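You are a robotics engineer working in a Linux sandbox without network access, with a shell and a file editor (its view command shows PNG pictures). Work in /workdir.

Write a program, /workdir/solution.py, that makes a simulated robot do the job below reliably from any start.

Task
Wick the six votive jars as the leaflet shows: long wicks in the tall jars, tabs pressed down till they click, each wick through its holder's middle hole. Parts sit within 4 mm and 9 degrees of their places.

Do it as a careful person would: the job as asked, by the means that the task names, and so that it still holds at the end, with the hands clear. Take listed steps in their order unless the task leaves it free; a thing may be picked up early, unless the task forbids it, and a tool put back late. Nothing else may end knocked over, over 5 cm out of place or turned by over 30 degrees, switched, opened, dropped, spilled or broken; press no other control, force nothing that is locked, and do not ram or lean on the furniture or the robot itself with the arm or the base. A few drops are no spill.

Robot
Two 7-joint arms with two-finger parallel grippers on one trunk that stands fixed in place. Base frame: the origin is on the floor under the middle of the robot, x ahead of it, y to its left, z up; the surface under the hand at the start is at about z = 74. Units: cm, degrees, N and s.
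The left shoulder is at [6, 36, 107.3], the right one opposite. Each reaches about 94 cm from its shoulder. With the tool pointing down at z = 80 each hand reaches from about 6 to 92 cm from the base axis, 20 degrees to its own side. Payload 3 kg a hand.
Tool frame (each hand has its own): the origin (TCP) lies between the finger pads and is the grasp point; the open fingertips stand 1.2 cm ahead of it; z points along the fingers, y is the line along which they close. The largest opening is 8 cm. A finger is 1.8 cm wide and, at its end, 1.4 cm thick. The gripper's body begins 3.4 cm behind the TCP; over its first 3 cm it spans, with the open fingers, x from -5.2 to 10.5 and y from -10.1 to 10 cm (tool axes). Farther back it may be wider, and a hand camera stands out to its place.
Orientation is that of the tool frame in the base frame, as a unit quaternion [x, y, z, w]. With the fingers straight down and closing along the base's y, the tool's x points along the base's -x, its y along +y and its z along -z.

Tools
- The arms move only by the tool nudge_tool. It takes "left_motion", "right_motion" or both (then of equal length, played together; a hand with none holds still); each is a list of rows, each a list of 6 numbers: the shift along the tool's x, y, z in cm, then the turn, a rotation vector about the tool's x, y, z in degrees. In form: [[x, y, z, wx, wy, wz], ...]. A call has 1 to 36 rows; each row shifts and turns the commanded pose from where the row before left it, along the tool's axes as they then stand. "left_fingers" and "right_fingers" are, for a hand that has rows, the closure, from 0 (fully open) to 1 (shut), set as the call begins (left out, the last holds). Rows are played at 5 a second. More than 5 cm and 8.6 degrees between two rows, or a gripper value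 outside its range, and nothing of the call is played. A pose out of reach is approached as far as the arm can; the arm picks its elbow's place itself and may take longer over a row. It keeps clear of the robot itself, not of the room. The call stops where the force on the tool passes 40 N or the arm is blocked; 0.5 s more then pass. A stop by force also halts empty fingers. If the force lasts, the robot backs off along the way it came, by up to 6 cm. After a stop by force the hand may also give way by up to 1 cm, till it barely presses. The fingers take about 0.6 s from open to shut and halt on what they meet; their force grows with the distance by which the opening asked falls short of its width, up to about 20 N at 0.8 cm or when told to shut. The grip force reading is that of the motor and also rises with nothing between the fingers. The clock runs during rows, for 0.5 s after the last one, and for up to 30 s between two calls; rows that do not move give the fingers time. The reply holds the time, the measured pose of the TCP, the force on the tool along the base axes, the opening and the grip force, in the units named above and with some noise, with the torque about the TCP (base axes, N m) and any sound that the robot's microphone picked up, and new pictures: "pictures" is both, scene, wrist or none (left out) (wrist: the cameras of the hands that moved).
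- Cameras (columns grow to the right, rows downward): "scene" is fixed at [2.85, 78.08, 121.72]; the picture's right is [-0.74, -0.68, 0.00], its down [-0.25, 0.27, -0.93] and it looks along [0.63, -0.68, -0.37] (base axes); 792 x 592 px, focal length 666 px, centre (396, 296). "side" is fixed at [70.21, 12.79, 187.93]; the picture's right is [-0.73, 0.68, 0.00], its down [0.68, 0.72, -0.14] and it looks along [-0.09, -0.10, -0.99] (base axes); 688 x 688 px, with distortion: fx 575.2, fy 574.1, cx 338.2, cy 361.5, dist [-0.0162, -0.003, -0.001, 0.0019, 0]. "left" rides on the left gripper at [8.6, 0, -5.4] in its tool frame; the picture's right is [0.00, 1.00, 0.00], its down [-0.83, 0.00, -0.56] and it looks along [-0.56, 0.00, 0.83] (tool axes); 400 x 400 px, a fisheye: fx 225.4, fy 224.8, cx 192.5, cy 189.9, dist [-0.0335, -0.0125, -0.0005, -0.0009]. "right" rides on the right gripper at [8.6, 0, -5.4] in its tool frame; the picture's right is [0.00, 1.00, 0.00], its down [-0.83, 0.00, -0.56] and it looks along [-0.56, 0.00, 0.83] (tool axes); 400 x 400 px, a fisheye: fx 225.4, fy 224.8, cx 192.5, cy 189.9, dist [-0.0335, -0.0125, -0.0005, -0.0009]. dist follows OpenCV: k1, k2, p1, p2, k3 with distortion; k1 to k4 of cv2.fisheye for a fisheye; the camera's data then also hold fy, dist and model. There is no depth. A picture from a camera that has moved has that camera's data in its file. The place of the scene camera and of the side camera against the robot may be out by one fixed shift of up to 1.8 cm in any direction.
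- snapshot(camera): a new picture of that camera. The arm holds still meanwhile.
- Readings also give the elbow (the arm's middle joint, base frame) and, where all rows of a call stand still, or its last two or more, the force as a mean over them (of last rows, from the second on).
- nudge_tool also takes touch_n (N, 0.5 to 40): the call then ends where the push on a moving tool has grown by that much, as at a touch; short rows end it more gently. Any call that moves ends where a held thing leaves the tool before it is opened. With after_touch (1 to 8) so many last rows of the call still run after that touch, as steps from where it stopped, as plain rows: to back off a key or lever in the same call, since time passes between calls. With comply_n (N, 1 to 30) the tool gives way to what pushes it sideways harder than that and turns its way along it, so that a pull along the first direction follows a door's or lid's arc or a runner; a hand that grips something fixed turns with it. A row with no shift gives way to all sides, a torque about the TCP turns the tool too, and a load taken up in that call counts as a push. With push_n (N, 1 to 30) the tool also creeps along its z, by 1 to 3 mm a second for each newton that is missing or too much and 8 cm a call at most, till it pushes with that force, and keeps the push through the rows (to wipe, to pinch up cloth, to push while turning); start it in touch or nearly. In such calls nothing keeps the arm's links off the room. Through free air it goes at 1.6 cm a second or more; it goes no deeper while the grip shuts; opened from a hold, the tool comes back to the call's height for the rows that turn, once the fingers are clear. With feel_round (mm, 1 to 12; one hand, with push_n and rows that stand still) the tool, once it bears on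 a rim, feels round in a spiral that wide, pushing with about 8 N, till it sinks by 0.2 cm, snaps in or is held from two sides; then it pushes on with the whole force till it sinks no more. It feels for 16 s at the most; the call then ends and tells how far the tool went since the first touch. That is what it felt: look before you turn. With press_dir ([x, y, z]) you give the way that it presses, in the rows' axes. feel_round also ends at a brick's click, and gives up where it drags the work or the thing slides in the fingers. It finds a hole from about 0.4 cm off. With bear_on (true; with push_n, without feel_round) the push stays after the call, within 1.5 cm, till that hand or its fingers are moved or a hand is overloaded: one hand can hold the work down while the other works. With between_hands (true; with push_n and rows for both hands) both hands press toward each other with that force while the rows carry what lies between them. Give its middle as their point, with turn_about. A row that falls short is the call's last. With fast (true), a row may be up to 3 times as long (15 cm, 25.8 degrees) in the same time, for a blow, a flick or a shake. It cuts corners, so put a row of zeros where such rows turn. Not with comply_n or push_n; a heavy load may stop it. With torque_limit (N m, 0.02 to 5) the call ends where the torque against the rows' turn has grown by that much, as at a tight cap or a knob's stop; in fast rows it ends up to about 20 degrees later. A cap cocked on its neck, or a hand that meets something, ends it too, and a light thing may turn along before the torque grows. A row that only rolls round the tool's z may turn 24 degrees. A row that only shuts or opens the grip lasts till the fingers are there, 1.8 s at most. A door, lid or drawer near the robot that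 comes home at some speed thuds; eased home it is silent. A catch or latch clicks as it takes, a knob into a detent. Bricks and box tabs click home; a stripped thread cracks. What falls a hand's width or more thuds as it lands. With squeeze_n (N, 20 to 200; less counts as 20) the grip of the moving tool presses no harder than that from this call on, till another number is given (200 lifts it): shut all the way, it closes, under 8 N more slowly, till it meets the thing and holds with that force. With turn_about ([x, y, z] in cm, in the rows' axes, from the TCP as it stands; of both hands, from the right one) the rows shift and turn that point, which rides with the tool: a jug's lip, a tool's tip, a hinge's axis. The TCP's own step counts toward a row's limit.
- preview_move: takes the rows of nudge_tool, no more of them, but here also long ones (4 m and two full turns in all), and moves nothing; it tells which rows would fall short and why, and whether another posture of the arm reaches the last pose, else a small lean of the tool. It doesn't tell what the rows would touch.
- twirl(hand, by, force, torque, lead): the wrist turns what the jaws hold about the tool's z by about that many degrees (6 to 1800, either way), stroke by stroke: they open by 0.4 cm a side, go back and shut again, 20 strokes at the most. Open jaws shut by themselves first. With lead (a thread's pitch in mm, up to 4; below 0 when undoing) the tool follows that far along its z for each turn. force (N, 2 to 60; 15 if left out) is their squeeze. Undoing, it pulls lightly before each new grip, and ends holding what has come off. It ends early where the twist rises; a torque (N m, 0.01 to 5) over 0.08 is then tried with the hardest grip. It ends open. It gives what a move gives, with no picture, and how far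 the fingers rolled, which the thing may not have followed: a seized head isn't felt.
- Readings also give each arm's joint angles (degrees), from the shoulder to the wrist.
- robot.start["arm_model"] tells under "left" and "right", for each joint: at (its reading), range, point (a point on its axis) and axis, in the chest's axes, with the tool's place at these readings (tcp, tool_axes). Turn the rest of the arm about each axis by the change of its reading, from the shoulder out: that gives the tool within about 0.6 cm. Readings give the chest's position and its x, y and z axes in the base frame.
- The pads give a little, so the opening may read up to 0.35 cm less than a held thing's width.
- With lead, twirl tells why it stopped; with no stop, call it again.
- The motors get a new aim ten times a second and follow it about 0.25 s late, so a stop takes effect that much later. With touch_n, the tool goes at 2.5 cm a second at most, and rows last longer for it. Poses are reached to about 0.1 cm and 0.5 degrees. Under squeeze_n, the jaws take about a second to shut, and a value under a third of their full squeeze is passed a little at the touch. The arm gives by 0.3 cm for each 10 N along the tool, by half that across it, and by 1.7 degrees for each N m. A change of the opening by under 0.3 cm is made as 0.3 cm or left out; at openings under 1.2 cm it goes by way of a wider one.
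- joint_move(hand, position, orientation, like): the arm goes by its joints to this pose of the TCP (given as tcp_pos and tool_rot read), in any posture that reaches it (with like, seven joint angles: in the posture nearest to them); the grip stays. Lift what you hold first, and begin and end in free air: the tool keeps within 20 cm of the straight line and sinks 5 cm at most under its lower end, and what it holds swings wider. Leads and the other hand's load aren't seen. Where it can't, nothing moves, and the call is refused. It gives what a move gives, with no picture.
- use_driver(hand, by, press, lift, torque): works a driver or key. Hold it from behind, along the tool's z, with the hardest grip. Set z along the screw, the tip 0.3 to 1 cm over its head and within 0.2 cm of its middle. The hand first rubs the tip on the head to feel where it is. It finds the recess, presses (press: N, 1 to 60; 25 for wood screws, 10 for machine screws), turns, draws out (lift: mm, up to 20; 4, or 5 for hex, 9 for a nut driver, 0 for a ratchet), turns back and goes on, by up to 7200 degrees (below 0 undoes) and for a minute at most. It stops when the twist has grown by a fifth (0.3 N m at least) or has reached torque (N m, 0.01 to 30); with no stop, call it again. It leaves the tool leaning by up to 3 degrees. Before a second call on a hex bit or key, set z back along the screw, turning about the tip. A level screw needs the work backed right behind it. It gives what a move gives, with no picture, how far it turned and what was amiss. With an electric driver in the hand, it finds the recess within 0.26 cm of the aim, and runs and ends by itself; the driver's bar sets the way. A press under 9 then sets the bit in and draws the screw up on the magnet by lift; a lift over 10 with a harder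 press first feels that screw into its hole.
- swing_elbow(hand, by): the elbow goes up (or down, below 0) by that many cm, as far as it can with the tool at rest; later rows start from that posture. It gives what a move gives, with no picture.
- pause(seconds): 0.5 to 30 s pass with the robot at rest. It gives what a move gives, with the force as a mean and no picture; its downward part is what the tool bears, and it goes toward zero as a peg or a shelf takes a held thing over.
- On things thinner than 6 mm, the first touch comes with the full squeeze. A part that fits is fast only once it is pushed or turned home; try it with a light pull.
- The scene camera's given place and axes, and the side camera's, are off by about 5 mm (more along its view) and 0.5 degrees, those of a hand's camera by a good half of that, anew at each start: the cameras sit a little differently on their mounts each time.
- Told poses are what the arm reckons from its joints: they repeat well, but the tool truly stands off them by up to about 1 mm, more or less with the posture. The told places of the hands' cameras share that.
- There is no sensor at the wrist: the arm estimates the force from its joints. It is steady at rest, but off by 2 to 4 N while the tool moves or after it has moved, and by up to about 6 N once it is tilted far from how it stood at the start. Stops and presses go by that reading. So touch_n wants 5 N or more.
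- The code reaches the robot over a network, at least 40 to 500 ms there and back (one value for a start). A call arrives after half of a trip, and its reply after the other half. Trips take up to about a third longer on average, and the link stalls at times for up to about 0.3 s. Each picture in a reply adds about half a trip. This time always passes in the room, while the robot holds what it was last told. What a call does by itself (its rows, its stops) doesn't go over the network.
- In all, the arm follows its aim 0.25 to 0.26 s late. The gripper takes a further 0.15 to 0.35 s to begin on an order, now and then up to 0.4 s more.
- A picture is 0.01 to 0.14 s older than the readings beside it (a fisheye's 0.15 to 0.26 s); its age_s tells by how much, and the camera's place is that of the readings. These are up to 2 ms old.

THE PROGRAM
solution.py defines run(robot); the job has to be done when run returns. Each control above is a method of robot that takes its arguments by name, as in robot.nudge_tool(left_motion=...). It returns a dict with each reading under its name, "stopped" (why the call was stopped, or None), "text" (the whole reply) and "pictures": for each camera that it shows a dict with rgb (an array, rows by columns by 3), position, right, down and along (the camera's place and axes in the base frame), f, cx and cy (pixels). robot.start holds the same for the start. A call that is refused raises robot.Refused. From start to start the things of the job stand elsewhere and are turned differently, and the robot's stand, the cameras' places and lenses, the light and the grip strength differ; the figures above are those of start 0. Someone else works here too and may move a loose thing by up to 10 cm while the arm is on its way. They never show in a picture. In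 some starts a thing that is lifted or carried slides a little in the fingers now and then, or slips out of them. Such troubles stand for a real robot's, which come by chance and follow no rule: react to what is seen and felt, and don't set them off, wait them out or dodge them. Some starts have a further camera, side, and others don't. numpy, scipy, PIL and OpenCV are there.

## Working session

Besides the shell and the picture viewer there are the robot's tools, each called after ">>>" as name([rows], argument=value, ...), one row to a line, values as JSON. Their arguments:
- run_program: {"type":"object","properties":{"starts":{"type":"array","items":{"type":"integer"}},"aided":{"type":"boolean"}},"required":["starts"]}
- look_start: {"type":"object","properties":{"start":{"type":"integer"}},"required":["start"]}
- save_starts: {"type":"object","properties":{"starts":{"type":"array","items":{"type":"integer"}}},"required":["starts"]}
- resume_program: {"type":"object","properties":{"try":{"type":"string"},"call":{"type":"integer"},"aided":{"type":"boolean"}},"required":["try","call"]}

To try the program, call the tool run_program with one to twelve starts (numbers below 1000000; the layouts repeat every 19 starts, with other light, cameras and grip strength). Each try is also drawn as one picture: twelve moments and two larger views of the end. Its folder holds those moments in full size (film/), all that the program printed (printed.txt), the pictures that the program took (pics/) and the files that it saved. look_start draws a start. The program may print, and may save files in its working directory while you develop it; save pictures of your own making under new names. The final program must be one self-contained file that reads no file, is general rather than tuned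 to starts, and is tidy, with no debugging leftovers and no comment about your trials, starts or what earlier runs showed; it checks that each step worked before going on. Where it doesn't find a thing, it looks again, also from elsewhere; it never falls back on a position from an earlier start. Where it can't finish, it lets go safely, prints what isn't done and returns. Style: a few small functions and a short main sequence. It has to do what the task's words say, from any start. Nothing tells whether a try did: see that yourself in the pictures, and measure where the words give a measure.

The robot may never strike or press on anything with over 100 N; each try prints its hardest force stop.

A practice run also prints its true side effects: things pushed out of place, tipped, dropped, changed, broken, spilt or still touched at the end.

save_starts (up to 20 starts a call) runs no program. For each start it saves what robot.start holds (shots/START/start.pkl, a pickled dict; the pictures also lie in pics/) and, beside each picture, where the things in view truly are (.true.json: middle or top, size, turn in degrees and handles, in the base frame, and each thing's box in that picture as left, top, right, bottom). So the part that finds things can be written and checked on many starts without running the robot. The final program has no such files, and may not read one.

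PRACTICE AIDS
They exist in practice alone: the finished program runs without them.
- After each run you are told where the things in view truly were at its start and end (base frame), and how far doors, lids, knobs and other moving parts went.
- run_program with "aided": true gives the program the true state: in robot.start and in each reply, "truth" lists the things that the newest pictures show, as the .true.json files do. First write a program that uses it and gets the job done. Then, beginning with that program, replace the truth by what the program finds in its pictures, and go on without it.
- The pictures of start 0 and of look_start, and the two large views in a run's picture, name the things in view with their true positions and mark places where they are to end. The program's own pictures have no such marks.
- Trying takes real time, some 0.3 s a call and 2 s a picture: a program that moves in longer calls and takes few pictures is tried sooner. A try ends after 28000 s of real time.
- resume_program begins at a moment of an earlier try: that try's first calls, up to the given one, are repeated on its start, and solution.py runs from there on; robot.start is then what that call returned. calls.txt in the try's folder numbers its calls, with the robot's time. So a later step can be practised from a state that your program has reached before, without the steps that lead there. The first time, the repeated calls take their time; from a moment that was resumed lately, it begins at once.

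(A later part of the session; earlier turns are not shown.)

```bash
cd /workdir; cat dev/p1.py
```

```text
"""Wick six votive jars: jars into the board, wicks into the jars, holders over the wicks.

Units are cm and degrees in the base frame. A tool pose is [x, y, z, yaw, tilt]: the fingers close along a
level line, and a positive tilt points them toward the yaw's heading, which lowers the hand camera.
"""
from contextlib import suppress
from copy import copy
from dataclasses import dataclass, field, replace
from functools import lru_cache
from itertools import groupby, islice, product

import cv2
import numpy as np
from scipy.ndimage import maximum_filter1d
from scipy.optimize import least_squares
from scipy.spatial.transform import Rotation

TABLE = 74.0
BOARD_TOP, POCKET_FLOOR, POCKET_RADIUS = TABLE + 2.2, TABLE + 1.0, 3.03
STRIP_TOP, STRIP_FLOOR, RAIL_TOP, RACK_FLOOR = TABLE + 2.0, TABLE + 1.0, TABLE + 2.0, TABLE + 0.4
JAR_RADIUS, JAR_FLOOR, HOLDER_RISE = 2.9, 0.7, 0.9
LENGTH = {"tall jar": 7.8, "short jar": 5.4, "long wick": 9.5, "short wick": 7.1, "end of wick": 3.0}
SLAB = {"board": (30.0, 20.0, BOARD_TOP), "strip": (25.0, 4.4, STRIP_TOP), "rack": (26.4, 9.6, RAIL_TOP)}
CAMERA_PLACE = np.array([8.6, 0, -5.4])
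CAMERA_AXES = np.array([[0, 1, 0], [-0.827, 0, -0.562], [-0.562, 0, 0.827]])
GRIPPER_PATCH = np.s_[372:395, 140:260]
AMBER, PALE = np.float32([2.0, -2.0, 0]), np.float32([0.3, 0.2, 0.8])
EX, EY, UP = np.eye(3)
RANDOM = np.random.default_rng(0)


class Setback(Exception):
    """A step went wrong, and may be tried again."""


class Miss(Setback):
    """A pose wasn't reached, or was of no use."""


class Unfinished(Exception):
    """A step can't be done."""


# ---------------------------------------------------------------- geometry

def wrap(angle, period=360):
    return (angle + period / 2) % period - period / 2


def heading(vector):
    return np.degrees(np.arctan2(vector[1], vector[0]))


def level(yaw):
    return np.array([np.cos(np.radians(yaw)), np.sin(np.radians(yaw)), 0.0])


def turned(yaw, pitch=0.0):
    """Axes turned to a heading, with their x raised by the pitch."""
    return Rotation.from_euler("ZY", np.stack(np.broadcast_arrays(yaw, -pitch), -1), degrees=True).as_matrix()


def tool_axes(yaw, tilt):
    return turned(yaw, tilt) @ np.diag([-1.0, 1.0, -1.0])


def apart(a, b):
    """Level distance between points."""
    return np.linalg.norm(np.asarray(a)[..., :2] - np.asarray(b)[..., :2], axis=-1)


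def unit(vector):
    return vector / np.linalg.norm(vector, axis=-1, keepdims=True)


def at_height(point, z):
    return np.array([point[0], point[1], z])


def lattice(xs, ys, zs):
    return np.array(list(product(xs, ys, zs)), float)


def span(low, high, step=1.0):
    return np.linspace(low, high, int(np.ceil(abs(high - low) / step)) + 1)


@dataclass(frozen=True, eq=False)
class Thing:
    """A part's pose. The origin is at its top (rim, tip or plate) and its z points up when it stands upright."""
    kind: str
    pos: np.ndarray
    axes: np.ndarray
    score: float = 0.0
    stray: bool = False

    def point(self, local):
        return self.pos + np.asarray(local, float) @ self.axes.T

    def shifted(self, shift):
        return replace(self, pos=self.pos + shift)

    def swung(self, spot, turn):
        """Turned about one of its spots by a rotation vector."""
        axes = Rotation.from_rotvec(turn, degrees=True).as_matrix() @ self.axes
        return replace(self, pos=self.point(spot) - axes @ spot, axes=axes)

    @property
    def yaw(self):
        return heading(self.axes[:, 0])

    @property
    def lean(self):
        return np.degrees(np.arccos(np.clip(self.axes[2, 2], -1, 1)))


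# ---------------------------------------------------------------- pictures

class View:
    """A hand-camera picture in log colour, balanced on the white gripper, which is then blanked out."""

    def __init__(self, picture, mount, gap):
        self.picture, self.mount = picture, mount
        self.told = np.array([picture["right"], picture["down"], picture["along"]], float)
        colour = np.log(picture["rgb"].astype(np.float32) + 20)
        colour -= np.median(colour[GRIPPER_PATCH], axis=(0, 1))
        blank = np.where(self.hidden(gap), np.nan, 0).astype(np.float32)[..., None]
        self.layers = {blur: cv2.GaussianBlur(colour, (0, 0), 0.7 * blur) + blank for blur in (1, 2, 4)}

    @property
    def axes(self):
        return Rotation.from_rotvec(self.mount[3:]).as_matrix() @ self.told

    @property
    def eye(self):
        return self.picture["position"] + self.mount[:3] @ self.told

    def lens(self, rays):
        """Pixels of rays given in the camera's axes."""
        picture = self.picture
        off_axis = np.hypot(rays[..., 0], rays[..., 1]) + 1e-9
        angle = np.arctan2(off_axis, rays[..., 2])
        k1, k2, k3, k4 = map(float, picture["dist"])
        square = np.minimum(angle, 1.2) ** 2
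        scale = angle * (1 + square * (k1 + square * (k2 + square * (k3 + square * k4)))) / off_axis
        return np.stack([rays[..., 0] * scale * float(picture["f"]) + float(picture["cx"]),
                         rays[..., 1] * scale * float(picture["fy"]) + float(picture["cy"])], -1)

    def hidden(self, gap):
        """Pixels that show the gripper or lie outside the lens circle."""
        solids = [lattice((-3, 2.6), (y, y + 1), (-9, -3.0)) for y in range(-12, 12)]
        for side in (1, -1):
            solids.append(lattice((-1.1, 1.2), side * (gap / 2 + np.array([0.0, 1.7])), (-0.9, 1.4)))
            solids.append(np.vstack([lattice((-1.2, 1.3), side * (gap / 2 + np.array([0.6, 1.9])), [-0.6]),
                                     lattice((-1.3, 1.5), side * (gap / 2 + np.array([1.0, 3.2])), (-2.0, -3.4))]))
        mask = np.ones(self.picture["rgb"].shape[:2], np.uint8)
        cv2.circle(mask, (round(self.picture["cx"]), round(self.picture["cy"])), int(0.96 * self.picture["f"]), 0, -1)
        for solid in solids:
            pixels = self.lens((solid - CAMERA_PLACE) @ CAMERA_AXES.T).round().astype(np.int32)
            cv2.fillConvexPoly(mask, cv2.convexHull(pixels), 1)
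        return mask > 0

    def without(self, solids):
        """The same view with some convex solids, each given by its corners, blanked out."""
        mask = np.zeros(self.picture["rgb"].shape[:2], np.uint8)
        for corners in solids:
            cv2.fillConvexPoly(mask, cv2.convexHull(self.pixels(corners).round().astype(np.int32)), 1)
        view = copy(self)
        view.layers = {blur: np.where(mask[..., None], np.nan, layer) for blur, layer in self.layers.items()}
        return view

    def pixels(self, points, precision=np.float32):
        return self.lens((points - self.eye).astype(precision) @ self.axes.T.astype(precision))

    def read(self, pixels, blur=1):
        grid = pixels.reshape(len(pixels), -1, 2).astype(np.float32)
        colours = cv2.remap(self.layers[blur], grid, None, cv2.INTER_LINEAR, borderValue=(np.nan,) * 3)
        return colours.reshape(*pixels.shape[:-1], 3)

    def colours(self, points, blur=1):
        return self.read(self.pixels(points), blur)

    def across(self, points, tangents, half_width, blur):
        """Colours on a curve and just to either side of it."""
        middle = self.pixels(points)
        normal = (self.pixels(points + 0.2 * tangents) - middle)[..., ::-1] * np.float32([1, -1])
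        reach = half_width * self.picture["f"] / np.linalg.norm(points - self.eye, axis=-1) + 0.7 + 0.9 * blur
        normal *= (reach / (np.linalg.norm(normal, axis=-1) + 1e-6))[..., None]
        return [self.read(middle + side * normal, blur) for side in (0, 1, -1)]

    def line(self, points, tangents, half_width, tint, blur):
        """From 0 to 1, how clearly a thin line runs through each point that has more of a tint than both sides."""
        middle, left, right = (colours @ tint for colours in self.across(points, tangents, half_width, blur))
        return soft(np.sqrt(np.maximum(middle - left, 0) * np.maximum(middle - right, 0)))

    def edge(self, points, tangents, blur):
        """From 0 to 1, how clearly the colour steps across each point."""
        _, left, right = self.across(points, tangents, 0.0, blur)
        return soft(np.linalg.norm(left - right, axis=-1) / 2)


def soft(contrast):
    return contrast / (np.abs(contrast) + 0.15)


def warmth(colours):
    """Red over green: below zero on the teal table, near zero on metal and paper, above it on wood and amber."""
    return colours[..., 0] - colours[..., 1]


def yellowness(colours):
    return colours[..., 1] - colours[..., 2]


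def greyness(colours):
    """From 1 on bare metal to about -1 on anything coloured or black."""
    darkness = np.maximum(-0.45 - colours[..., 1], 0) / 2
    return 1 - np.minimum((np.hypot(warmth(colours), yellowness(colours) + 0.05) + darkness) / 0.14, 1.4) ** 2


def seen_mean(samples, doubt=0.1):
    """Mean along the last axis over the samples in sight; it shrinks where few are."""
    seen = np.isfinite(samples)
    return np.where(seen, samples, 0).sum(-1) / ((1 - doubt) * seen.sum(-1) + doubt * samples.shape[-1])


# ---------------------------------------------------------------- shapes

def ring(radius, count, centre=(0, 0, 0)):
    """Points and tangents of a level circle."""
    angles = np.linspace(0, 2 * np.pi, count, endpoint=False)
    out = np.c_[np.cos(angles), np.sin(angles), np.zeros(count)]
    return np.stack([centre + radius * out, np.cross(UP, out)])


def stroke(start, end, count):
    """Points and tangents of a straight line."""
    start, end = np.array(start, float), np.array(end, float)
    points = start + (np.arange(count)[:, None] + 0.5) / count * (end - start)
    return np.stack([points, np.tile((end - start) / np.linalg.norm(end - start), (count, 1))])


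def outline(length, width, step):
    corners = np.array([[1, 1, 0], [-1, 1, 0], [-1, -1, 0], [1, -1, 0]]) * [length / 2, width / 2, 0]
    return np.hstack([stroke(a, b, int(np.ceil(np.linalg.norm(a - b) / step)))
                      for a, b in zip(corners, np.roll(corners, 1, 0))])


def placed(shape, pos, axes):
    """A shape's points and tangents at each of many poses."""
    axes = np.swapaxes(axes, -1, -2).astype(np.float32)
    points, tangents = shape.astype(np.float32)
    return pos[:, None].astype(np.float32) + points @ axes, tangents @ axes


def holder_side(side):
    """One long edge of a holder: narrow at the waist, stepping down toward both ends."""
    x = np.r_[np.linspace(-2.8, 2.8, 13), -4.2, -3.75, -3.25, 3.25, 3.75, 4.2]
    points = np.c_[x, side * np.minimum(0.73 + 0.036 * x ** 2, 1.2), -0.27 * np.maximum(np.ceil(2 * abs(x) - 6), 0)]
    return np.stack([points, np.c_[np.ones_like(x), side * 0.072 * x * (abs(x) < 3.5), 0 * x]])


POCKETS = lattice((-10, 0, 10), (-5, 5), [0])
STRIP_HOLES = lattice(4.0 * (np.arange(6) - 2.5), [0], [0])
RACK_SLOTS = lattice(4.3 * (np.arange(6) - 2.5), [0], [HOLDER_RISE])
HOLDER_HOLES = lattice((-1.78, 0, 1.78), [0], [0])
RIM, TAB = ring(2.71, 32, (0, 0, -0.03)), ring(0.67, 10, (0, 0, 0.05))
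BOARD_EDGES = np.hstack([outline(30, 20, 2.5)] + [ring(POCKET_RADIUS, 14, centre) for centre in POCKETS])
STRIP_EDGES = np.hstack([outline(25, 4.4, 2.5)] + [ring(0.85, 8, centre) for centre in STRIP_HOLES])
HOLDER_RIM = np.hstack([holder_side(1), holder_side(-1)]
                       + [stroke((x, -1, -0.8), (x, 1, -0.8), 4) for x in (-4.45, 4.45)])
HOLDER_EDGES = np.hstack([HOLDER_RIM] + [ring(size, 8, hole) for hole, size in zip(HOLDER_HOLES, (0.17, 0.32, 0.17))])
HOLDER_PIECES = [np.vstack([lattice([0], (-0.8, 0.8), [0]), lattice([2.8 * end], (-1.1, 1.1), [0]),
                            lattice([4.5 * end], (-1.3, 1.3), [-0.8])]) for end in (1, -1)]
HOLDER_PLATE = np.hstack([stroke((-4, y, -0.1), (4, y, -0.1), 8) for y in (-0.45, 0.45)])


def match_board(view, kind, pos, axes, blur):
    return view.edge(*placed(BOARD_EDGES, pos, axes), blur)


def match_strip(view, kind, pos, axes, blur):
    return view.edge(*placed(STRIP_EDGES, pos, axes), blur)


def match_holder(view, kind, pos, axes, blur):
    """Grey metal within the holder's outline."""
    plate = view.colours(placed(HOLDER_PLATE, pos, axes)[0], blur)
    return np.hstack([view.edge(*placed(HOLDER_EDGES, pos, axes), blur), greyness(plate)])


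def match_rack(view, kind, pos, axes, blur):
    across = turned(90)
    return np.hstack([match_holder(view, kind, pos + axes @ slot, axes @ across, blur) for slot in RACK_SLOTS])


def match_jar(view, kind, pos, axes, blur):
    """The rim, and for a jar that is not upright also the outline of its wall."""
    rim = view.line(*placed(RIM, pos, axes), 0.13, AMBER if kind == "tall jar" else PALE, blur)
    if axes[0, 2, 2] > 0.8:
        return rim
    along = axes[:, None, :, 2]
    sight = view.eye - pos[:, None]
    sight -= along * (sight * along).sum(-1, keepdims=True)
    ratio = np.minimum(JAR_RADIUS / np.linalg.norm(sight, axis=-1, keepdims=True), 1)
    toward, beside = unit(sight), np.cross(along, unit(sight))
    depths = np.linspace(0.1, 0.9, 8)[:, None] * LENGTH[kind]
    angles = np.arccos(ratio) * np.linspace(-0.85, 0.85, 8)[:, None]
    curves = [(JAR_RADIUS * (ratio * toward + side * np.sqrt(1 - ratio ** 2) * beside) - depths * along, along)
              for side in (1, -1)]
    curves += [(JAR_RADIUS * (np.cos(angles) * toward + np.sin(angles) * beside) - depth * along,
                np.cos(angles) * beside - np.sin(angles) * toward) for depth in (0, LENGTH[kind])]
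    return np.hstack([rim] + [view.edge(pos[:, None] + points, tangents, blur) for points, tangents in curves])


def match_wick(view, kind, pos, axes, blur):
    """A pale rod that ends at the tip, with a tab at its foot."""
    rod = np.hstack([stroke((0, 0, -0.1), (0, 0, 1 - LENGTH[kind]), 16), stroke((0, 0, 0.2), (0, 0, -0.3), 4),
                     stroke((0, 0, 0.2), (0, 0, 0.7), 4)])
    found = view.line(*placed(rod, pos, axes), 0.14, PALE, blur) * np.r_[np.full(20, 1.2), np.full(4, -1.2)]
    if kind == "end of wick":
        return found
    return np.hstack([found, view.edge(*placed(TAB, pos - LENGTH[kind] * axes[:, :, 2], axes), blur)])


def match_tab(view, kind, pos, axes, blur):
    face = view.colours(placed(ring(0.35, 10), pos, axes)[0], blur)
    return np.hstack([view.edge(*placed(TAB, pos, axes), blur), greyness(face) / 2])


MATCH = {"board": match_board, "strip": match_strip, "rack": match_rack, "holder": match_holder,
         "jar": match_jar, "wick": match_wick, "tab": match_tab}
CLEARLY = {"board": 0.3, "strip": 0.4, "rack": 0.4, "holder": 0.22, "jar": 0.17, "wick": 0.4, "tab": 0.25}
SURELY = {"holder": 0.55, "jar": 0.35, "wick": 0.5}
CLOSELY = (0.3, 0.3, 0), (0, 0, 1)


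def family(kind):
    return kind.split()[-1]


def scores(views, kind, pos, axes, blur=1):
    """How well a kind of thing, at each of many poses, matches the views."""
    match = MATCH[family(kind)]
    return np.concatenate([
        seen_mean(np.hstack([match(view, kind, pos[i:i + 4000], axes[i:i + 4000], blur) for view in views]))
        for i in range(0, len(pos), 4000)])


def fit(views, thing, shift, turn=(0, 0, 0), frame=np.eye(3), pivot=(0, 0, 0), blurs=(2, 2, 2, 1, 1, 1, 1, 1, 1)):
    """The best matching pose near the given one, by a shrinking random search along and about the frame's axes."""
    spread = np.r_[shift, np.radians(turn)]
    free = spread > 0
    mean, cover = np.zeros(free.sum()), np.eye(free.sum())
    for blur in blurs:
        draws = np.vstack([mean, RANDOM.multivariate_normal(mean, cover, 60 * free.sum())])
        steps = np.zeros((len(draws), 6))
        steps[:, free] = draws * spread[free]
        axes = Rotation.from_rotvec(steps[:, 3:] @ frame.T).as_matrix() @ thing.axes
        pos = thing.point(pivot) + steps[:, :3] @ frame.T - axes @ np.asarray(pivot, float)
        found = scores(views, thing.kind, pos, axes, blur)
        best = np.argsort(0.002 * (draws ** 2).sum(1) - found)[:5 * free.sum() + 3]
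        mean = np.average(draws[best], axis=0, weights=1 / np.arange(1, len(best) + 1))
        cover = 0.9 * (draws[best] - mean).T @ (draws[best] - mean) / len(best) + 0.1 * cover
    return replace(thing, pos=pos[best[0]], axes=axes[best[0]], score=found[best[0]])


# ---------------------------------------------------------------- finding things on the table

CELL = 0.5
FIELD = np.stack(np.meshgrid(np.arange(20, 110, CELL), np.arange(-62, 102, CELL), [0.0], indexing="ij"), -1)[:, :, 0]


def plan_view(views, z):
    """The table from straight above, as far as things lie at height z."""
    total, weights = 0, 1e-12
    for view in views:
        colours = view.colours(FIELD + z * UP)
        weight = np.isfinite(colours[..., :1]) * np.linalg.norm(FIELD + z * UP - view.eye, axis=-1)[..., None] ** -6.0
        total, weights = total + np.nan_to_num(colours) * weight * 1e9, weights + weight * 1e9
    return np.where(weights > 1e-11, total / weights, np.nan)


def materials(views, z):
    """Masks of what the plan view shows."""
    colours = plan_view(views, z)
    table = (warmth(colours) < -0.13) & (yellowness(colours) < 0.15)
    light = colours[..., 1] - np.median(colours[table][:, 1])
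    wood = (warmth(colours) + yellowness(colours) > 0.28) & (light > -0.45)
    grey = np.isfinite(light) & ~table & ~wood
    top = np.zeros(table.shape, np.uint8)
    cells = cv2.findNonZero(cv2.morphologyEx(table.astype(np.uint8), cv2.MORPH_OPEN, np.ones((7, 7), np.uint8)))
    top = cv2.fillConvexPoly(top, cv2.convexHull(cells), 1) > 0
    return {"table": table, "top": top, "wood": wood & top, "grey": grey & top,
            "dark": grey & top & (light < -0.4), "pale": grey & (light > -0.2)}


def best_rectangle(inside, around, size, yaws, open_back=False):
    """The rectangle that best covers one mask with the other in a band round it: (score, place, yaw)."""
    reach = int((np.hypot(*size) / 2 + 3) / CELL)
    offsets = np.moveaxis(np.mgrid[-reach:reach + 1, -reach:reach + 1], 0, -1) * CELL
    best = []
    for yaw in yaws:
        local = offsets @ turned(yaw)[:2, :2]
        outside = (np.abs(local) - np.array(size) / 2).max(-1)
        core, band = outside < 0, (outside > 0.5) & (outside < 2.5) & ~(open_back & (local[..., 0] > 0))
        score = sum(cv2.filter2D(mask.astype(np.float32), -1, part / part.sum(), borderType=cv2.BORDER_CONSTANT)
                    for mask, part in ((inside, core), (around, band)))
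        cell = np.unravel_index(score.argmax(), score.shape)
        best.append((score[cell] / 2, FIELD[cell], yaw))
    return max(best, key=lambda entry: entry[0])


def covered(thing, margin):
    """The cells of the plan view that a board, strip or rack takes up."""
    local = (FIELD - thing.pos) @ thing.axes
    return (np.abs(local[..., :2]) < np.array(SLAB[thing.kind][:2]) / 2 + margin).all(-1)


def find_slab(views, kind, inside, around):
    """The likeliest places by colour are tried until one also has the right shape."""
    *size, top = SLAB[kind]
    for _ in range(4):
        _, place, yaw = best_rectangle(inside, around, size, range(0, 180, 4))
        slab = fit(views, Thing(kind, place + top * UP, turned(yaw)), (0.5, 0.5, 0), (0, 0, 2))
        if slab.score > 0.4:
            return slab
        inside = inside * ~covered(slab, 4)
    return None


def find_leaflet(views):
    """The leaflet, placed by its foot edge, from which it leans back."""
    seen = materials(views, TABLE)
    score, place, yaw = best_rectangle(seen["pale"], seen["table"] | seen["wood"], (8, 43), range(-40, 41, 3), True)
    return Thing("leaflet", place - 4 * level(yaw) + TABLE * UP + turned(yaw, 60) @ [15.4, 0, 0], turned(yaw, 60), score)


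def peaks(places, values, distance, floor):
    """Indices of the best values over a floor that keep a distance from better ones."""
    chosen = []
    for index in np.argsort(-values)[:np.count_nonzero(values > floor)]:
        if all(np.linalg.norm(places[index] - places[other]) > distance for other in chosen):
            chosen.append(index)
    return chosen


def holder_in_slot(rack, slot):
    return Thing("holder", rack.point(slot), rack.axes @ turned(90))


def calibrate(views, rack):
    """Corrects a hand camera's mount, which the views share, until they all agree on where the holders lie."""
    mount, sightings = views[0].mount, []
    for view in views:
        near = fit([view], rack, (0.4, 0.4, 0), (0, 0, 1))
        for slot in RACK_SLOTS:
            holder = fit([view], holder_in_slot(near, slot), (0.12, 0.12, 0), (0, 0, 1.5))
            if holder.score > 0.45 and unit(view.eye - holder.pos)[2] > 0.6:
                sightings.append((view, slot, view.pixels(holder.point(HOLDER_HOLES))))

    def moved_rack(values):
        return Thing("rack", rack.pos + [values[6], values[7], 0], turned(rack.yaw + values[8]))

    def misfit(values):
        mount[:] = values[:6]
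        errors = [view.pixels(holder_in_slot(moved_rack(values), slot).point(HOLDER_HOLES), float) - pixels
                  for view, slot, pixels in sightings]
        return np.r_[np.ravel(errors), values[:3] / 0.4, values[3:6] / 0.008]

    solved = least_squares(misfit, np.r_[mount, 0, 0, 0], loss="soft_l1")
    errors = misfit(solved.x)
    return len(sightings) >= 10 and np.median(np.abs(errors[:-6])) < 0.6
```

```bash
cd /workdir; cat dev/p2.py
```

```text
def confirm(views, thing, shift=0.25, leniency=0.0):
    """The thing where the views show it, near where it was; None if they don't."""
    turn = 0 if is_round(thing) and thing.lean < 5 else 1.5
    seen = fit(views, thing, (shift, shift, 0), (0, 0, turn))
    clear = seen.score > (1 - leniency) * CLEARLY[family(thing.kind)]
    return seen if clear and apart(seen.pos, thing.pos) < 1.5 else None


def find_wicks(views, strip):
    """The wicks in the strip; a long one shows an end where a short one has none."""
    wicks = []
    for hole in strip.point(STRIP_HOLES):
        for kind in ("long wick", "short wick"):
            end = Thing("end of wick", at_height(hole, STRIP_FLOOR + LENGTH[kind]), np.eye(3))
            seen = fit(views, end, (0.1, 0.1, 0), blurs=(2, 1, 1))
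            if seen.score > 0.42 and apart(seen.pos, hole) < 0.6:
                wicks.append(replace(seen, kind=kind))
                break
    return wicks


# ---------------------------------------------------------------- what is known to be where

SOLIDS = {  # half length, half width, radius, half width of the hollow, bottom and top of each piece
    "table": [(300, 300, 0, -1, -50, 0)], "leaflet": [(15.4, 21.4, 0, -1, -14, 0.3)],
    "board": [(15, 10, 0, -1, -2.2, 0)], "strip": [(12.5, 2.2, 0, -1, -2, 0)],
    "rack": [(13.2, 4.8, 0, 3.3, -2, 0), (13.2, 4.8, 0, -1, -2, RACK_FLOOR - RAIL_TOP)],
    "holder": [(4.45, 1.2, 0, -1, -HOLDER_RISE, 0)],
    **{kind: [(0, 0, JAR_RADIUS, 2.6, -LENGTH[kind], 0), (0, 0, JAR_RADIUS, -1, -LENGTH[kind], JAR_FLOOR - LENGTH[kind])]
       for kind in ("tall jar", "short jar")},
    **{kind: [(0, 0, 0.14, -1, -LENGTH[kind], 0), (0, 0, 0.75, -1, -LENGTH[kind], 0.1 - LENGTH[kind])]
       for kind in ("long wick", "short wick")}}
RESTING_LEANS = {"jar": (0, 90), "wick": (0, 94), "holder": (0, 180)}
PROPPED_LEANS = {"jar": (), "wick": (25, 72, 109), "holder": (20, 50)}


def is_round(thing):
    return family(thing.kind) in ("jar", "wick")


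def distance(thing, points):
    """How far points are from a thing; zero within it."""
    x, y, z = np.moveaxis((points - thing.pos) @ thing.axes, -1, 0)
    gaps = []
    for half_x, half_y, outer, inner, bottom, top in SOLIDS[thing.kind]:
        out = np.hypot(np.maximum(abs(x) - half_x, 0), np.maximum(abs(y) - half_y, 0))
        gaps.append(np.hypot(np.maximum(np.maximum(out - outer, inner - (out if outer else abs(y))), 0),
                             np.maximum(np.maximum(z - top, bottom - z), 0)))
    return np.min(gaps, axis=0)


@lru_cache
def hull(kind):
    """Points on the outside of a part, in its own frame."""
    if kind == "holder":
        return np.vstack([HOLDER_RIM[0], HOLDER_RIM[0, ::2] - 0.1 * UP])
    return np.vstack([ring(outer, 12 if outer > 0.2 else 3)[0] + z * UP
                      for _, _, outer, _, bottom, top in SOLIDS[kind] for z in span(bottom, top, 1.4)])


def centre(kind):
    return -UP * LENGTH.get(kind, HOLDER_RISE) / 2


def middle(thing):
    return thing.point(centre(thing.kind))


def resting(kind, place, axes, floor):
    """A part with its middle over a place and its lowest point on a floor."""
    part = Thing(kind, np.zeros(3), axes)
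    return part.shifted(at_height(place - middle(part), floor - part.point(hull(kind))[:, 2].min()))


def long_axis(part):
    return part.axes[:, 2 if is_round(part) else 0]


def alike(part, other):
    """Whether two parts lie in about the same place, with their long axes along the same line."""
    return (np.linalg.norm((middle(part) - middle(other)) * [1, 1, 0.4]) < (0.9 if family(part.kind) == "wick" else 1.5)
            and abs(long_axis(part) @ long_axis(other)) > 0.96)


@dataclass(eq=False)
class Station:
    """A pocket of the board, with the kinds of parts that it takes and those that it has."""
    pocket: np.ndarray
    kinds: dict
    parts: dict = field(default_factory=dict)

    def goal(self, step, board):
        kind = self.kinds[step]
        if step == "jar":
            return Thing(kind, at_height(board.point(self.pocket), POCKET_FLOOR + LENGTH[kind]), np.eye(3))
        jar = self.parts["jar"]
        if step == "wick":
            return Thing(kind, jar.point([0, 0, JAR_FLOOR - LENGTH[jar.kind] + LENGTH[kind]]), np.eye(3))
        return Thing(kind, at_height((jar.pos + self.parts["wick"].pos) / 2, jar.pos[2] + 0.1), turned(board.yaw + 90))


def stations_of(board):
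    """The tall jars take the row that is farther from the robot's left shoulder."""
    far = np.sign(board.axes[:, 1] @ [1, -0.5, 0])
    rows = {far: ("tall jar", "long wick", "holder"), -far: ("short jar", "short wick", "holder")}
    return [Station(pocket, dict(zip(map(family, kinds), kinds)))
            for side, kinds in rows.items() for pocket in POCKETS[POCKETS[:, 1] * side > 0]]


class Scene:
    """Where everything was last seen."""

    def __init__(self):
        self.fixed = {"table": Thing("table", TABLE * UP, np.eye(3))}
        self.loose, self.missing, self.stations, self.fumbles = [], [], [], []
        self.top, self.last_seen, self.setbacks = None, {}, 0

    def things(self):
        return [*self.fixed.values(), *self.loose, *(p for station in self.stations for p in station.parts.values())]

    def distance(self, points, *skip):
        return np.min([distance(thing, points) for thing in self.things() if thing not in skip], axis=0)

    def floors(self, points):
        """The height of the flat surface under each point."""
        over = [distance(self.fixed[kind], points * [1, 1, 0] + (TABLE + 0.1) * UP) == 0 for kind in SLAB]
        return np.select(over, (BOARD_TOP, STRIP_TOP, RACK_FLOOR), TABLE)

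    def perches(self, place, radius):
        """Points on the table, and on or in the things there, on which a part may have come to rest."""
        places = FIELD[self.top & (apart(FIELD, place) < radius)]
        found = [places + np.outer(self.floors(places), UP), FIELD[covered(self.fixed["rack"], 0.6)] + RAIL_TOP * UP,
                 self.fixed["board"].point(POCKETS + (POCKET_FLOOR - BOARD_TOP) * UP),
                 self.fixed["strip"].point(STRIP_HOLES + (STRIP_FLOOR - STRIP_TOP) * UP)]
        for thing in self.things():
            if family(thing.kind) in ("holder", "jar") and thing.lean < 5:
                above = places + thing.pos[2] * UP
                found.append(above[(distance(thing, above) < 0.6) | (apart(above, thing.pos) < JAR_RADIUS)])
            if family(thing.kind) == "jar":
                inside = places + (thing.pos[2] - LENGTH[thing.kind] + JAR_FLOOR) * UP
                found += [inside[apart(inside, thing.pos) < 2], thing.point([[0, 0, 0.1 - HOLDER_RISE]])]
        found = np.vstack(found)
        return found[apart(found, place) < radius]

    def settled(self, part):
        """The part resting squarely on what is under it, if it nearly does."""
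        hinge = unit(np.cross(UP, part.axes[:, 2]) + 1e-9 * EX)
        floors = self.floors(middle(part)), POCKET_FLOOR if is_round(part) else RAIL_TOP
        options = [resting(part.kind, middle(part), part.swung(UP, hinge * (lean - part.lean)).axes, floor)
                   for lean, floor in product(RESTING_LEANS[family(part.kind)], floors) if abs(lean - part.lean) < 7]
        gaps = [abs(middle(rest) - middle(part))[2] for rest in options]
        return replace(options[np.argmin(gaps)], score=part.score) if min(gaps, default=1) < 0.35 else part

    def cuts(self, part, *skip):
        """Whether a part would cut into the board, the strip, the rack or a jar."""
        may_sink = 0.9 if is_round(part) and part.lean < 30 else 0.25
        core = middle(part) + 0.8 * (part.point(hull(part.kind)) - middle(part)) + may_sink * UP
        thin = [thing for thing in self.things() if family(thing.kind) not in (*SLAB, "jar")]
        return np.mean(self.distance(core, *thin, *skip) == 0) > 0.1

    def bears(self, part):
        """Whether something bears a part up on both sides of its middle."""
        points = part.point(hull(part.kind))
        touching = points[self.distance(points, self.fixed["leaflet"]) < 0.7] - middle(part)
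        offsets = touching @ level(heading(long_axis(part)))
        on_edge = part.kind == "holder" and (70 < part.lean < 110 or abs(part.axes[2, 1]) > 0.7)
        return (offsets < 0.5).any() and (offsets > -0.5).any() and not on_edge

    def is_free(self, part):
        """Whether a part could lie there, and is neither one of those known nor the leaflet's edge."""
        known = any(alike(part, other) for other in self.things() if family(other.kind) == family(part.kind))
        on_leaflet = distance(self.fixed["leaflet"], part.point(hull(part.kind))).mean() < 1.2
        return not known and not on_leaflet and self.bears(part) and not self.cuts(part)

    def free_spots(self, part):
        """Roomy places on the table for a part, those near it and near the board first."""
        inland = cv2.distanceTransform(self.top.astype(np.uint8), cv2.DIST_L2, 3)[::4, ::4].ravel() * CELL
        places = FIELD[::4, ::4].reshape(-1, 3) + (TABLE + 1) * UP
        room = np.minimum(self.distance(places, self.fixed["table"], part), inland - 1.5)
        way = apart(places, self.fixed["board"].pos) + apart(places, part.pos)
        return places[peaks(places, np.where(room > 4.5, np.minimum(room, 10) - 0.15 * way, -99), 6, -98)[:30]]

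    def swap(self, old, new):
        self.loose = [new if part is old else part for part in self.loose]

    def lose(self, part):
        self.loose.remove(part)
        self.missing.append(part)

    def move_board(self, board):
        """Notes where the board is now; what stands in it has gone along."""
        old, self.fixed["board"] = self.fixed["board"], board
        turn = board.axes @ old.axes.T
        for station in self.stations:
            station.parts = {step: replace(part, pos=board.pos + turn @ (part.pos - old.pos), axes=turn @ part.axes)
                             for step, part in station.parts.items()}


# ---------------------------------------------------------------- the arms

STILL = [0.0] * 6
REACH, CARRY_MARGIN, EASY, MOST_SETBACKS = 69.8, 2.0, 8.0, 30


def balls(radius, xs, ys, zs):
    points = lattice(xs, ys, zs)
    return np.c_[points, np.full(len(points), radius)]


BODY = np.vstack([balls(1, (-1.3, 0, 1.3), span(-9.2, 9.2, 1.3), [-4.4]),
                  balls(2, (-1.3, 1.3), span(-8.4, 8.4, 2.2), [-7.5]),
                  balls(1.2, [-4.1], span(-3.3, 3.3, 1.4), (-6.2, -8)),
                  balls(1.2, (8.2, 9.5), (-0.4, 0.4), (-6.2, -7.4)), balls(1, (4, 5.5, 7), [0], [-8]),
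                  balls(5, [0], [0], (-12, -15)), balls(6, [0], [0], (-19, -24))])
PAD = lattice(span(-0.9, 0.9, 0.05), [0], span(-0.9, 1.2, 0.05))


def finger_balls(gap):
    tips = balls(0.25, (-0.65, 0, 0.65), gap / 2 + np.array([0.25, 1.15]), (0.95, 0.3, -0.4))
    knuckles = balls(0.8, (-0.3, 0.3), gap / 2 + np.array([1.9]), (-1.9, -2.9))
    return np.vstack([tips, knuckles, tips * [1, -1, 1, 1], knuckles * [1, -1, 1, 1]])


def spread_out(poses, local):
    """Where points of the tool frame are at each pose."""
    return poses[:, None, :3] + local @ np.swapaxes(tool_axes(poses[:, 3], poses[:, 4]), 1, 2)


def raised(pose, height):
    return pose + [0, 0, height, 0, 0]


def moved(pose, shift):
    return pose + np.r_[shift, 0, 0]


class Arm:
    """One arm with its commanded pose, its camera and the part that it holds."""

    def __init__(self, robot, name, scene):
        self.robot, self.name, self.scene = robot, name, scene
        self.side = 1 if name == "left" else -1
        self.shoulder = np.array([6, 36 * self.side, 107.3])
        self.mount, self.load, self.other, self.parked = np.zeros(6), None, None, True
        self.aim, self.heard, self.grip, self.as_taken, self.misses = np.zeros(5), "", None, None, []
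        self.note(robot.start)
        self.sync()

    def note(self, reply):
        self.reply = reply
        self.pos = np.array(reply[f"{self.name}_tcp_pos"], float)
        self.axes = Rotation.from_quat(reply[f"{self.name}_tool_rot"]).as_matrix()
        self.gap = reply[f"{self.name}_gripper_width"]
        self.heard += str(reply.get("heard", ""))

    def sync(self):
        """Takes the measured pose for the commanded one, as the robot does after a stop."""
        yaw = self.aim[3] + wrap(heading(self.axes[:, 1]) - 90 - self.aim[3])
        self.aim = np.r_[self.pos, yaw, np.degrees(np.arctan2(-self.axes[2, 0], -self.axes[2, 2]))]
        self.aim_axes = self.axes

    def into_tool(self, part):
        return replace(part, pos=(part.pos - self.pos) @ self.axes, axes=self.axes.T @ part.axes)

    def held(self):
        return replace(self.load, pos=self.pos + self.axes @ self.load.pos, axes=self.axes @ self.load.axes)

    def rows(self, poses, step, turn):
        """Rows that lead from the commanded pose through the given ones."""
        rows, last, pos, axes = [], self.aim, self.aim[:3], self.aim_axes
        for pose in poses:
            roll = Rotation.from_matrix(axes @ tool_axes(*last[3:]).T).as_rotvec()
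            angle = np.linalg.norm((pose - last)[3:]) + np.degrees(np.linalg.norm(roll))
            count = int(max(np.linalg.norm((pose - last)[:3]) / step, angle / turn)) + 1
            for share in np.arange(1, count + 1) / count:
                goal = last + share * (pose - last)
                goal_axes = Rotation.from_rotvec(roll * (1 - share)).as_matrix() @ tool_axes(*goal[3:])
                twist = Rotation.from_matrix(axes.T @ goal_axes).as_rotvec(degrees=True)
                rows.append(np.r_[(goal[:3] - pos) @ axes, twist].tolist())
                pos, axes = goal[:3], goal_axes
            last = pose
        return rows

    def play(self, rows, gap=None, **options):
        """Plays rows until one is stopped or falls short; tells whether all went through."""
        if gap is not None:
            options[f"{self.name}_fingers"] = float(np.clip(1 - gap / 8, 0, 1))
        for first in range(0, len(rows), 36):
            self.note(self.robot.nudge_tool(**{f"{self.name}_motion": rows[first:first + 36]}, **options))
            through = not self.reply["stopped"] and "out of reach" not in self.reply["text"]
            if not through or "push_n" in options:
                self.sync()
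            if self.load and (self.gap < 0.4 * self.grip.width or "left the tool" in (self.reply["stopped"] or "")):
                self.scene.missing.append(self.held())
                self.load = None
                self.set_gap(1.6)
                raise Setback("a part slipped out of the fingers")
            if not through:
                return False
        return True

    def move(self, *poses, step=3.0, **options):
        rows = self.rows(poses, step, 7.5)
        self.aim, self.aim_axes = poses[-1], tool_axes(*poses[-1][3:])
        return self.play(rows, **options)

    def miss(self, pose, why):
        """Gives up a pose, and shuns those like it from now on."""
        self.misses.append(pose)
        raise Miss(why)

    def settle(self, pose):
        """Goes to a pose in free air, and makes up for what the arm falls short of it."""
        if not self.move(pose):
            self.miss(pose, "the arm didn't get there")
        if np.linalg.norm(pose[:3] - self.pos) > 0.07 or np.abs(self.axes - self.aim_axes).max() > 0.007:
            self.sync()
            self.move(pose)

    def lower(self, height, touch, beyond=0.0, step=0.5):
        """Goes straight down to a touch that is due at a height; an early one has to be felt twice.

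        Tells how far above that height the tool ends.
        """
        for _ in range(4):
            before = self.pos[2]
            self.move(raised(self.aim, height - beyond - before), step=step, touch_n=touch)
            if self.pos[2] < height + 0.25 or self.pos[2] > before - 0.15:
                break
        return self.pos[2] - height

    def push_down(self, force, **options):
        self.play([STILL] * 6, push_n=force, press_dir=(-UP @ self.axes).tolist(), **options)

    def set_gap(self, gap):
        self.play([STILL] * 4, gap)

    def wrist(self, poses):
        """Where the wrist's last bend is, which lies off the tool's axis toward the shoulder."""
        along = tool_axes(poses[:, 3], poses[:, 4])[:, :, 2]
        back = poses[:, :3] - 20.7 * along - self.shoulder
        return self.shoulder + back - 8.8 * unit(back - along * (back * along).sum(1, keepdims=True))

    def stretch(self, poses):
        return np.linalg.norm(self.wrist(poses) - self.shoulder, axis=1)

    def twist(self, poses):
        """The yaw, counted from the middle of what the wrist allows."""
        return poses[..., 3] - heading((poses[..., :3] - self.shoulder).T) + 45 * self.side

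    def unwound(self, poses):
        poses = np.array(poses, float)
        poses[..., 3] += wrap(self.twist(poses)) - self.twist(poses)
        return poses

    def strain(self, poses):
        """How awkward each pose is; infinite if out of reach."""
        stretch, twist = self.stretch(poses), self.twist(poses)
        misses = sum((abs(poses - miss) < [3, 3, 6, 25, 9]).all(1) for miss in self.misses)
        cost = abs(twist - 45 * self.side) / 90 + np.maximum(stretch - 68, 0) + np.maximum(27 - stretch, 0) / 2
        return np.where((stretch < REACH) & (abs(twist) < 155) & (misses < 2), cost + 2 * misses, np.inf)

    def room(self, poses, shape, skip=None):
        """The least distance, at each pose, between things and a set of balls that ride with the tool."""
        return (self.scene.distance(spread_out(poses, shape[:, :3]), skip) - shape[:, 3]).min(1)

    def forearm_room(self, poses):
        wrist = self.wrist(poses)[:, None]
        return self.scene.distance(wrist + unit(self.shoulder - wrist) * np.c_[[0, 8, 16]]).min(1) - 6.5

    def check_reach(self, *poses):
        """Asks the robot whether it can go through these poses."""
        def short(count):
            rows = self.rows(poses[:count], 40, 60)
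            return "fall short" in self.robot.preview_move(**{f"{self.name}_motion": rows})["text"]

        self.other.park()
        if short(len(poses)):
            self.miss(poses[0] if short(1) else poses[-1], "a pose is out of reach")

    def route(self, goal, gap):
        """Poses that lead to a goal, or to just over it, passing low over whatever lies between."""
        share = np.linspace(0, 1, int(max(apart(self.aim, goal) / 1.5, abs(goal - self.aim)[3:].max() / 4)) + 2)
        ways = [self.aim + np.c_[share, share, share, turn, turn] * (goal - self.aim)
                for turn in (share, np.minimum(2 * share, 1), np.maximum(2 * share - 1, 0))]
        way = min(ways, key=lambda poses: max(self.stretch(poses).max(), REACH))
        shape = [BODY, finger_balls(self.gap), finger_balls(gap)]
        if self.load:
            points = self.load.point(hull(self.load.kind))
            shape.append(np.c_[points, np.zeros(len(points))])
        lowest, way[:, 2] = way[:, 2].copy(), 115
        for _ in range(14):
            room = np.minimum(self.room(way, np.vstack(shape)), self.forearm_room(way))
            way[:, 2] = np.maximum(way[:, 2] - np.maximum(room - CARRY_MARGIN, 0), lowest)
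        way[:, 2] = maximum_filter1d(way[:, 2], 5)
        return way

    def travel(self, goal, gap=None):
        """Rises clear, and only then sets the fingers and goes on; the other arm makes way first."""
        self.other.park()
        self.parked = False
        goal = self.unwound(goal)
        way = self.route(goal, self.gap if gap is None else gap)
        rise = way[0, 2] - self.aim[2]
        if not (rise < 0.3 or self.move(way[0], step=2)) or not self.move(*way[::-2][::-1], gap=gap):
            self.miss(goal, "the arm was stopped on its way")

    def park(self):
        if not self.parked:
            self.travel([38, 62 * self.side, 106, 0, 0])
            self.parked = True

    def untangle(self):
        """Turns the shoulder back if it has wound itself up, where it has little freedom left."""
        swing, _, roll, *_ = self.reply[f"{self.name}_joint angles"]
        if abs(swing) > 100 or abs(roll) > 55:
            self.park()
            self.note(self.robot.joint_move(hand=self.name, position=self.pos.tolist(), orientation=[0, 1, 0, 0],
                                            like=[0, 0, 0, 120, 0, 45, 0]))
            self.sync()

    def look_from(self, pose, gap=None):
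        self.travel(pose, gap)
        self.play([STILL] * 2, pictures="wrist")
        return View(self.reply["pictures"][self.name], self.mount, self.gap)

    def viewpoint(self, target, yaw, tilt, reach):
        """(cost, pose) for the pose nearest to the wished one that has the target in the middle of the picture."""
        changes = lattice(range(-60, 61, 20), (-24, -12, 0, 12, 24), (0, 4, 8, 14))
        yaws, tilts, reaches = ([yaw, tilt, reach] + changes).T
        sight = CAMERA_PLACE + reaches[:, None] * CAMERA_AXES[2]
        poses = self.unwound(np.c_[target - np.einsum("nij,nj->ni", tool_axes(yaws, tilts), sight), yaws, tilts])
        room = self.room(poses, np.vstack([BODY, finger_balls(self.gap)]))
        cost = abs(changes) @ [0.03, 0.07, 0.15] + 0.3 * self.strain(poses) + 3 * np.maximum(CARRY_MARGIN - room, 0)
        return cost.min(), poses[cost.argmin()]

    def looks_from(self, poses):
        """Views from those of the poses that are reached."""
        for pose in poses:
            with suppress(Miss):
                yield self.look_from(pose)

    def look_at(self, target, turns, tilt, reach):
        """Views of a target from several sides, as many as are in reach."""
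        options = (self.viewpoint(target, heading(target - self.shoulder) + turn, tilt, reach) for turn in turns)
        return list(self.looks_from(pose for cost, pose in options if cost < np.inf))


# ---------------------------------------------------------------- choosing grips

@dataclass(frozen=True)
class Handling:
    holds: list     # a spot to grip, the width there, the yaw of the grip and its cost; the first is for fitting
    skews: tuple    # how far the fingers may turn a stray part as they close
    bites: tuple    # how far the fingertips may reach below the spot
    plays: tuple    # how much wider the fingers may be while they go over it
    release: float  # how much they open to let go
    drop: float     # how far over its place they do so, which keeps them out of a jar's mouth


HANDLING = {
    "jar": Handling([((0, 0, -depth), 5.75, 0, rank / 2) for rank, depth in enumerate((0.8, 2.5, 4.5))],
                    (), (1.2, 0.6), (2.25, 1.0), 1.2, 0),
    "wick": Handling([((0, 0, -depth), 0.16, 0, rank / 2) for rank, depth in enumerate((0.7, 2, 3.5, 5))],
                     (30, -30, 55, -55), (0.7, 0.45, 0.3, 0.2), (2.25, 1.2), 1.8, 0),
    "holder": Handling([((0, 0, -0.1), 1.35, 0, 0), ((2, 0, -0.1), 1.75, 0, 0.7), ((-2, 0, -0.1), 1.75, 0, 0.7),
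                        ((3.8, 0, -0.6), 2.3, 0, 1.7), ((-3.8, 0, -0.6), 2.3, 0, 1.7), ((0, 0, 0.18), 7.0, 90, 5)],
                       (25, -25), (0.55, 0.3, 0.15, 0.06), (1.25, 0.5), 0.6, 0.6)}
TILTS = (-70, -60, -52, -45, -38, -30, -20, -10, 0, 10, 20, 30, 38, 45)


@dataclass(frozen=True, eq=False)
class Grip:
    arm: Arm
    part: Thing
    spot: tuple
    width: float
    gap: float
    skew: float
    pose: np.ndarray
    cost: float

    @property
    def load(self):
        """The part in the tool's frame, once the fingers have closed."""
        axes, part = tool_axes(*self.pose[3:]), self.part.swung(self.spot, self.skew * UP)
        return replace(part, pos=(part.pos - self.pose[:3]) @ axes, axes=axes.T @ part.axes)


def closing_yaws(part):
    """The yaws at which the fingers close squarely on a part."""
    if is_round(part) and not 5 < part.lean < 175:
        return np.arange(0, 360, 15.0)
    return heading(long_axis(part)) + np.array([0, 180.0])


def pitch(axes, yaw):
    """How far a part is pitched about the line on which the fingers close at this yaw."""
    return np.degrees(np.arctan2(-axes[:, 2] @ level(yaw), axes[2, 2]))


@lru_cache
def pad_point(tilt, bite):
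    """The middle of the pads at a given height over their lowest corner."""
    height = PAD @ tool_axes(0, tilt)[2]
    return PAD[abs(height - height.min() - bite) < 0.03].mean(0)


def pose_for(load, goal, yaw):
    """The tool pose, at about this yaw, from which a held part is let go at a goal."""
    tilt = wrap(pitch(goal.axes, yaw) - pitch(tool_axes(0, 0) @ load.axes, 0))
    if not is_round(load):
        yaw += wrap(goal.yaw - heading(tool_axes(yaw, tilt) @ load.axes[:, 0]), 180)
    foot, drop = [0, 0, -LENGTH.get(load.kind, 0)], HANDLING[family(load.kind)].drop
    return np.r_[goal.point(foot) - tool_axes(yaw, tilt) @ load.point(foot) + drop * UP, yaw, tilt]


def handling_cost(arm, poses, gap, part):
    """How awkward or tight each pose is for gripping or releasing a part; infinite where it can't be done."""
    cost = arm.strain(poses) + abs(poses[:, 4]) / 16
    cost[abs(poses[:, 4]) > 80] = np.inf
    valid = np.isfinite(cost)
    poses = poses[valid]
    own = (distance(part, spread_out(poses, BODY[:, :3])) - BODY[:, 3]).min(1)
    body = np.min([arm.room(poses, BODY, part), arm.forearm_room(poses), own + 0.8 * (own > 0.1)], axis=0)
    fingers, beside = (arm.room(raised(poses, height), finger_balls(gap), part) for height in (0, 0.4))
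    tight = [4, 12, 30] @ np.maximum([1.5 - body, 0.5 - fingers, 0.45 - beside], 0) ** 2
    cost[valid] += np.where((body > 0.3) & (fingers > 0.02), tight, np.inf)
    return cost


def grips_at(arm, part, hold, skew, bite, play):
    """The grips on one spot of a part; one that has failed there before costs more."""
    spot, width, turn, cost = hold
    place = part.point(spot)
    gap = width / np.cos(np.radians(skew)) + 1.8 * np.tan(np.radians(abs(skew))) + play
    poses = arm.unwound([[*place - tool_axes(yaw, tilt) @ pad_point(tilt, bite), yaw, tilt]
                         for yaw in closing_yaws(part) + turn + skew for tilt in ((0,) if turn else TILTS)])
    costs = handling_cost(arm, poses, gap, part) + cost + 0.3 * arm.parked
    costs += 5 * (1 - bite / HANDLING[family(part.kind)].bites[0]) + abs(skew) / (15 if is_round(part) else 8)
    for failed in arm.scene.fumbles:
        same_line = abs(wrap(poses[:, 3] - failed.pose[3], 180)) < 12
        costs += 3 * same_line * (apart(place, failed.part.point(failed.spot)) < 1)
    return [Grip(arm, part, spot, width, gap, skew, pose, cost) for pose, cost in zip(poses, costs) if cost < np.inf]


def grips(arms, part, firm=False, skew=0):
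    """The ways in which a part can be taken where it lies; firm ones are those for fitting it."""
    found, handling, count = [], HANDLING[family(part.kind)], 1 if firm else None
    for arm, hold in product(arms, handling.holds[:count]):
        spot, _, lengthwise, _ = hold
        if lengthwise and (skew or part.lean > 4) or skew and arm.scene.cuts(part.swung(spot, skew * UP), part):
            continue
        options = (grips_at(arm, part, hold, skew, *way) for way in product(handling.bites[:count], handling.plays))
        found += next(filter(None, options), [])
    return found


def transfers(choices, goal):
    """(cost, grip, pose) for the ways to bring a part to a goal with one of the grips, the best first."""
    def sort(grip):
        return grip.arm.name, grip.spot, round(pitch(grip.load.axes, 0) / 3)

    found = []
    for _, group in groupby(sorted(choices, key=sort), sort):
        group = sorted(group, key=lambda grip: grip.cost)[:3]
        arm, gap = group[0].arm, group[0].width + HANDLING[family(goal.kind)].release
        poses = arm.unwound([pose_for(group[0].load, goal, yaw) for yaw in closing_yaws(goal)])
        found += [(grip.cost + cost + abs(pose[3] - grip.pose[3]) / 300, grip, pose)
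                  for pose, cost in zip(poses, handling_cost(arm, poses, gap, goal)) for grip in group if cost < np.inf]
    return sorted(found, key=lambda option: option[0])
```

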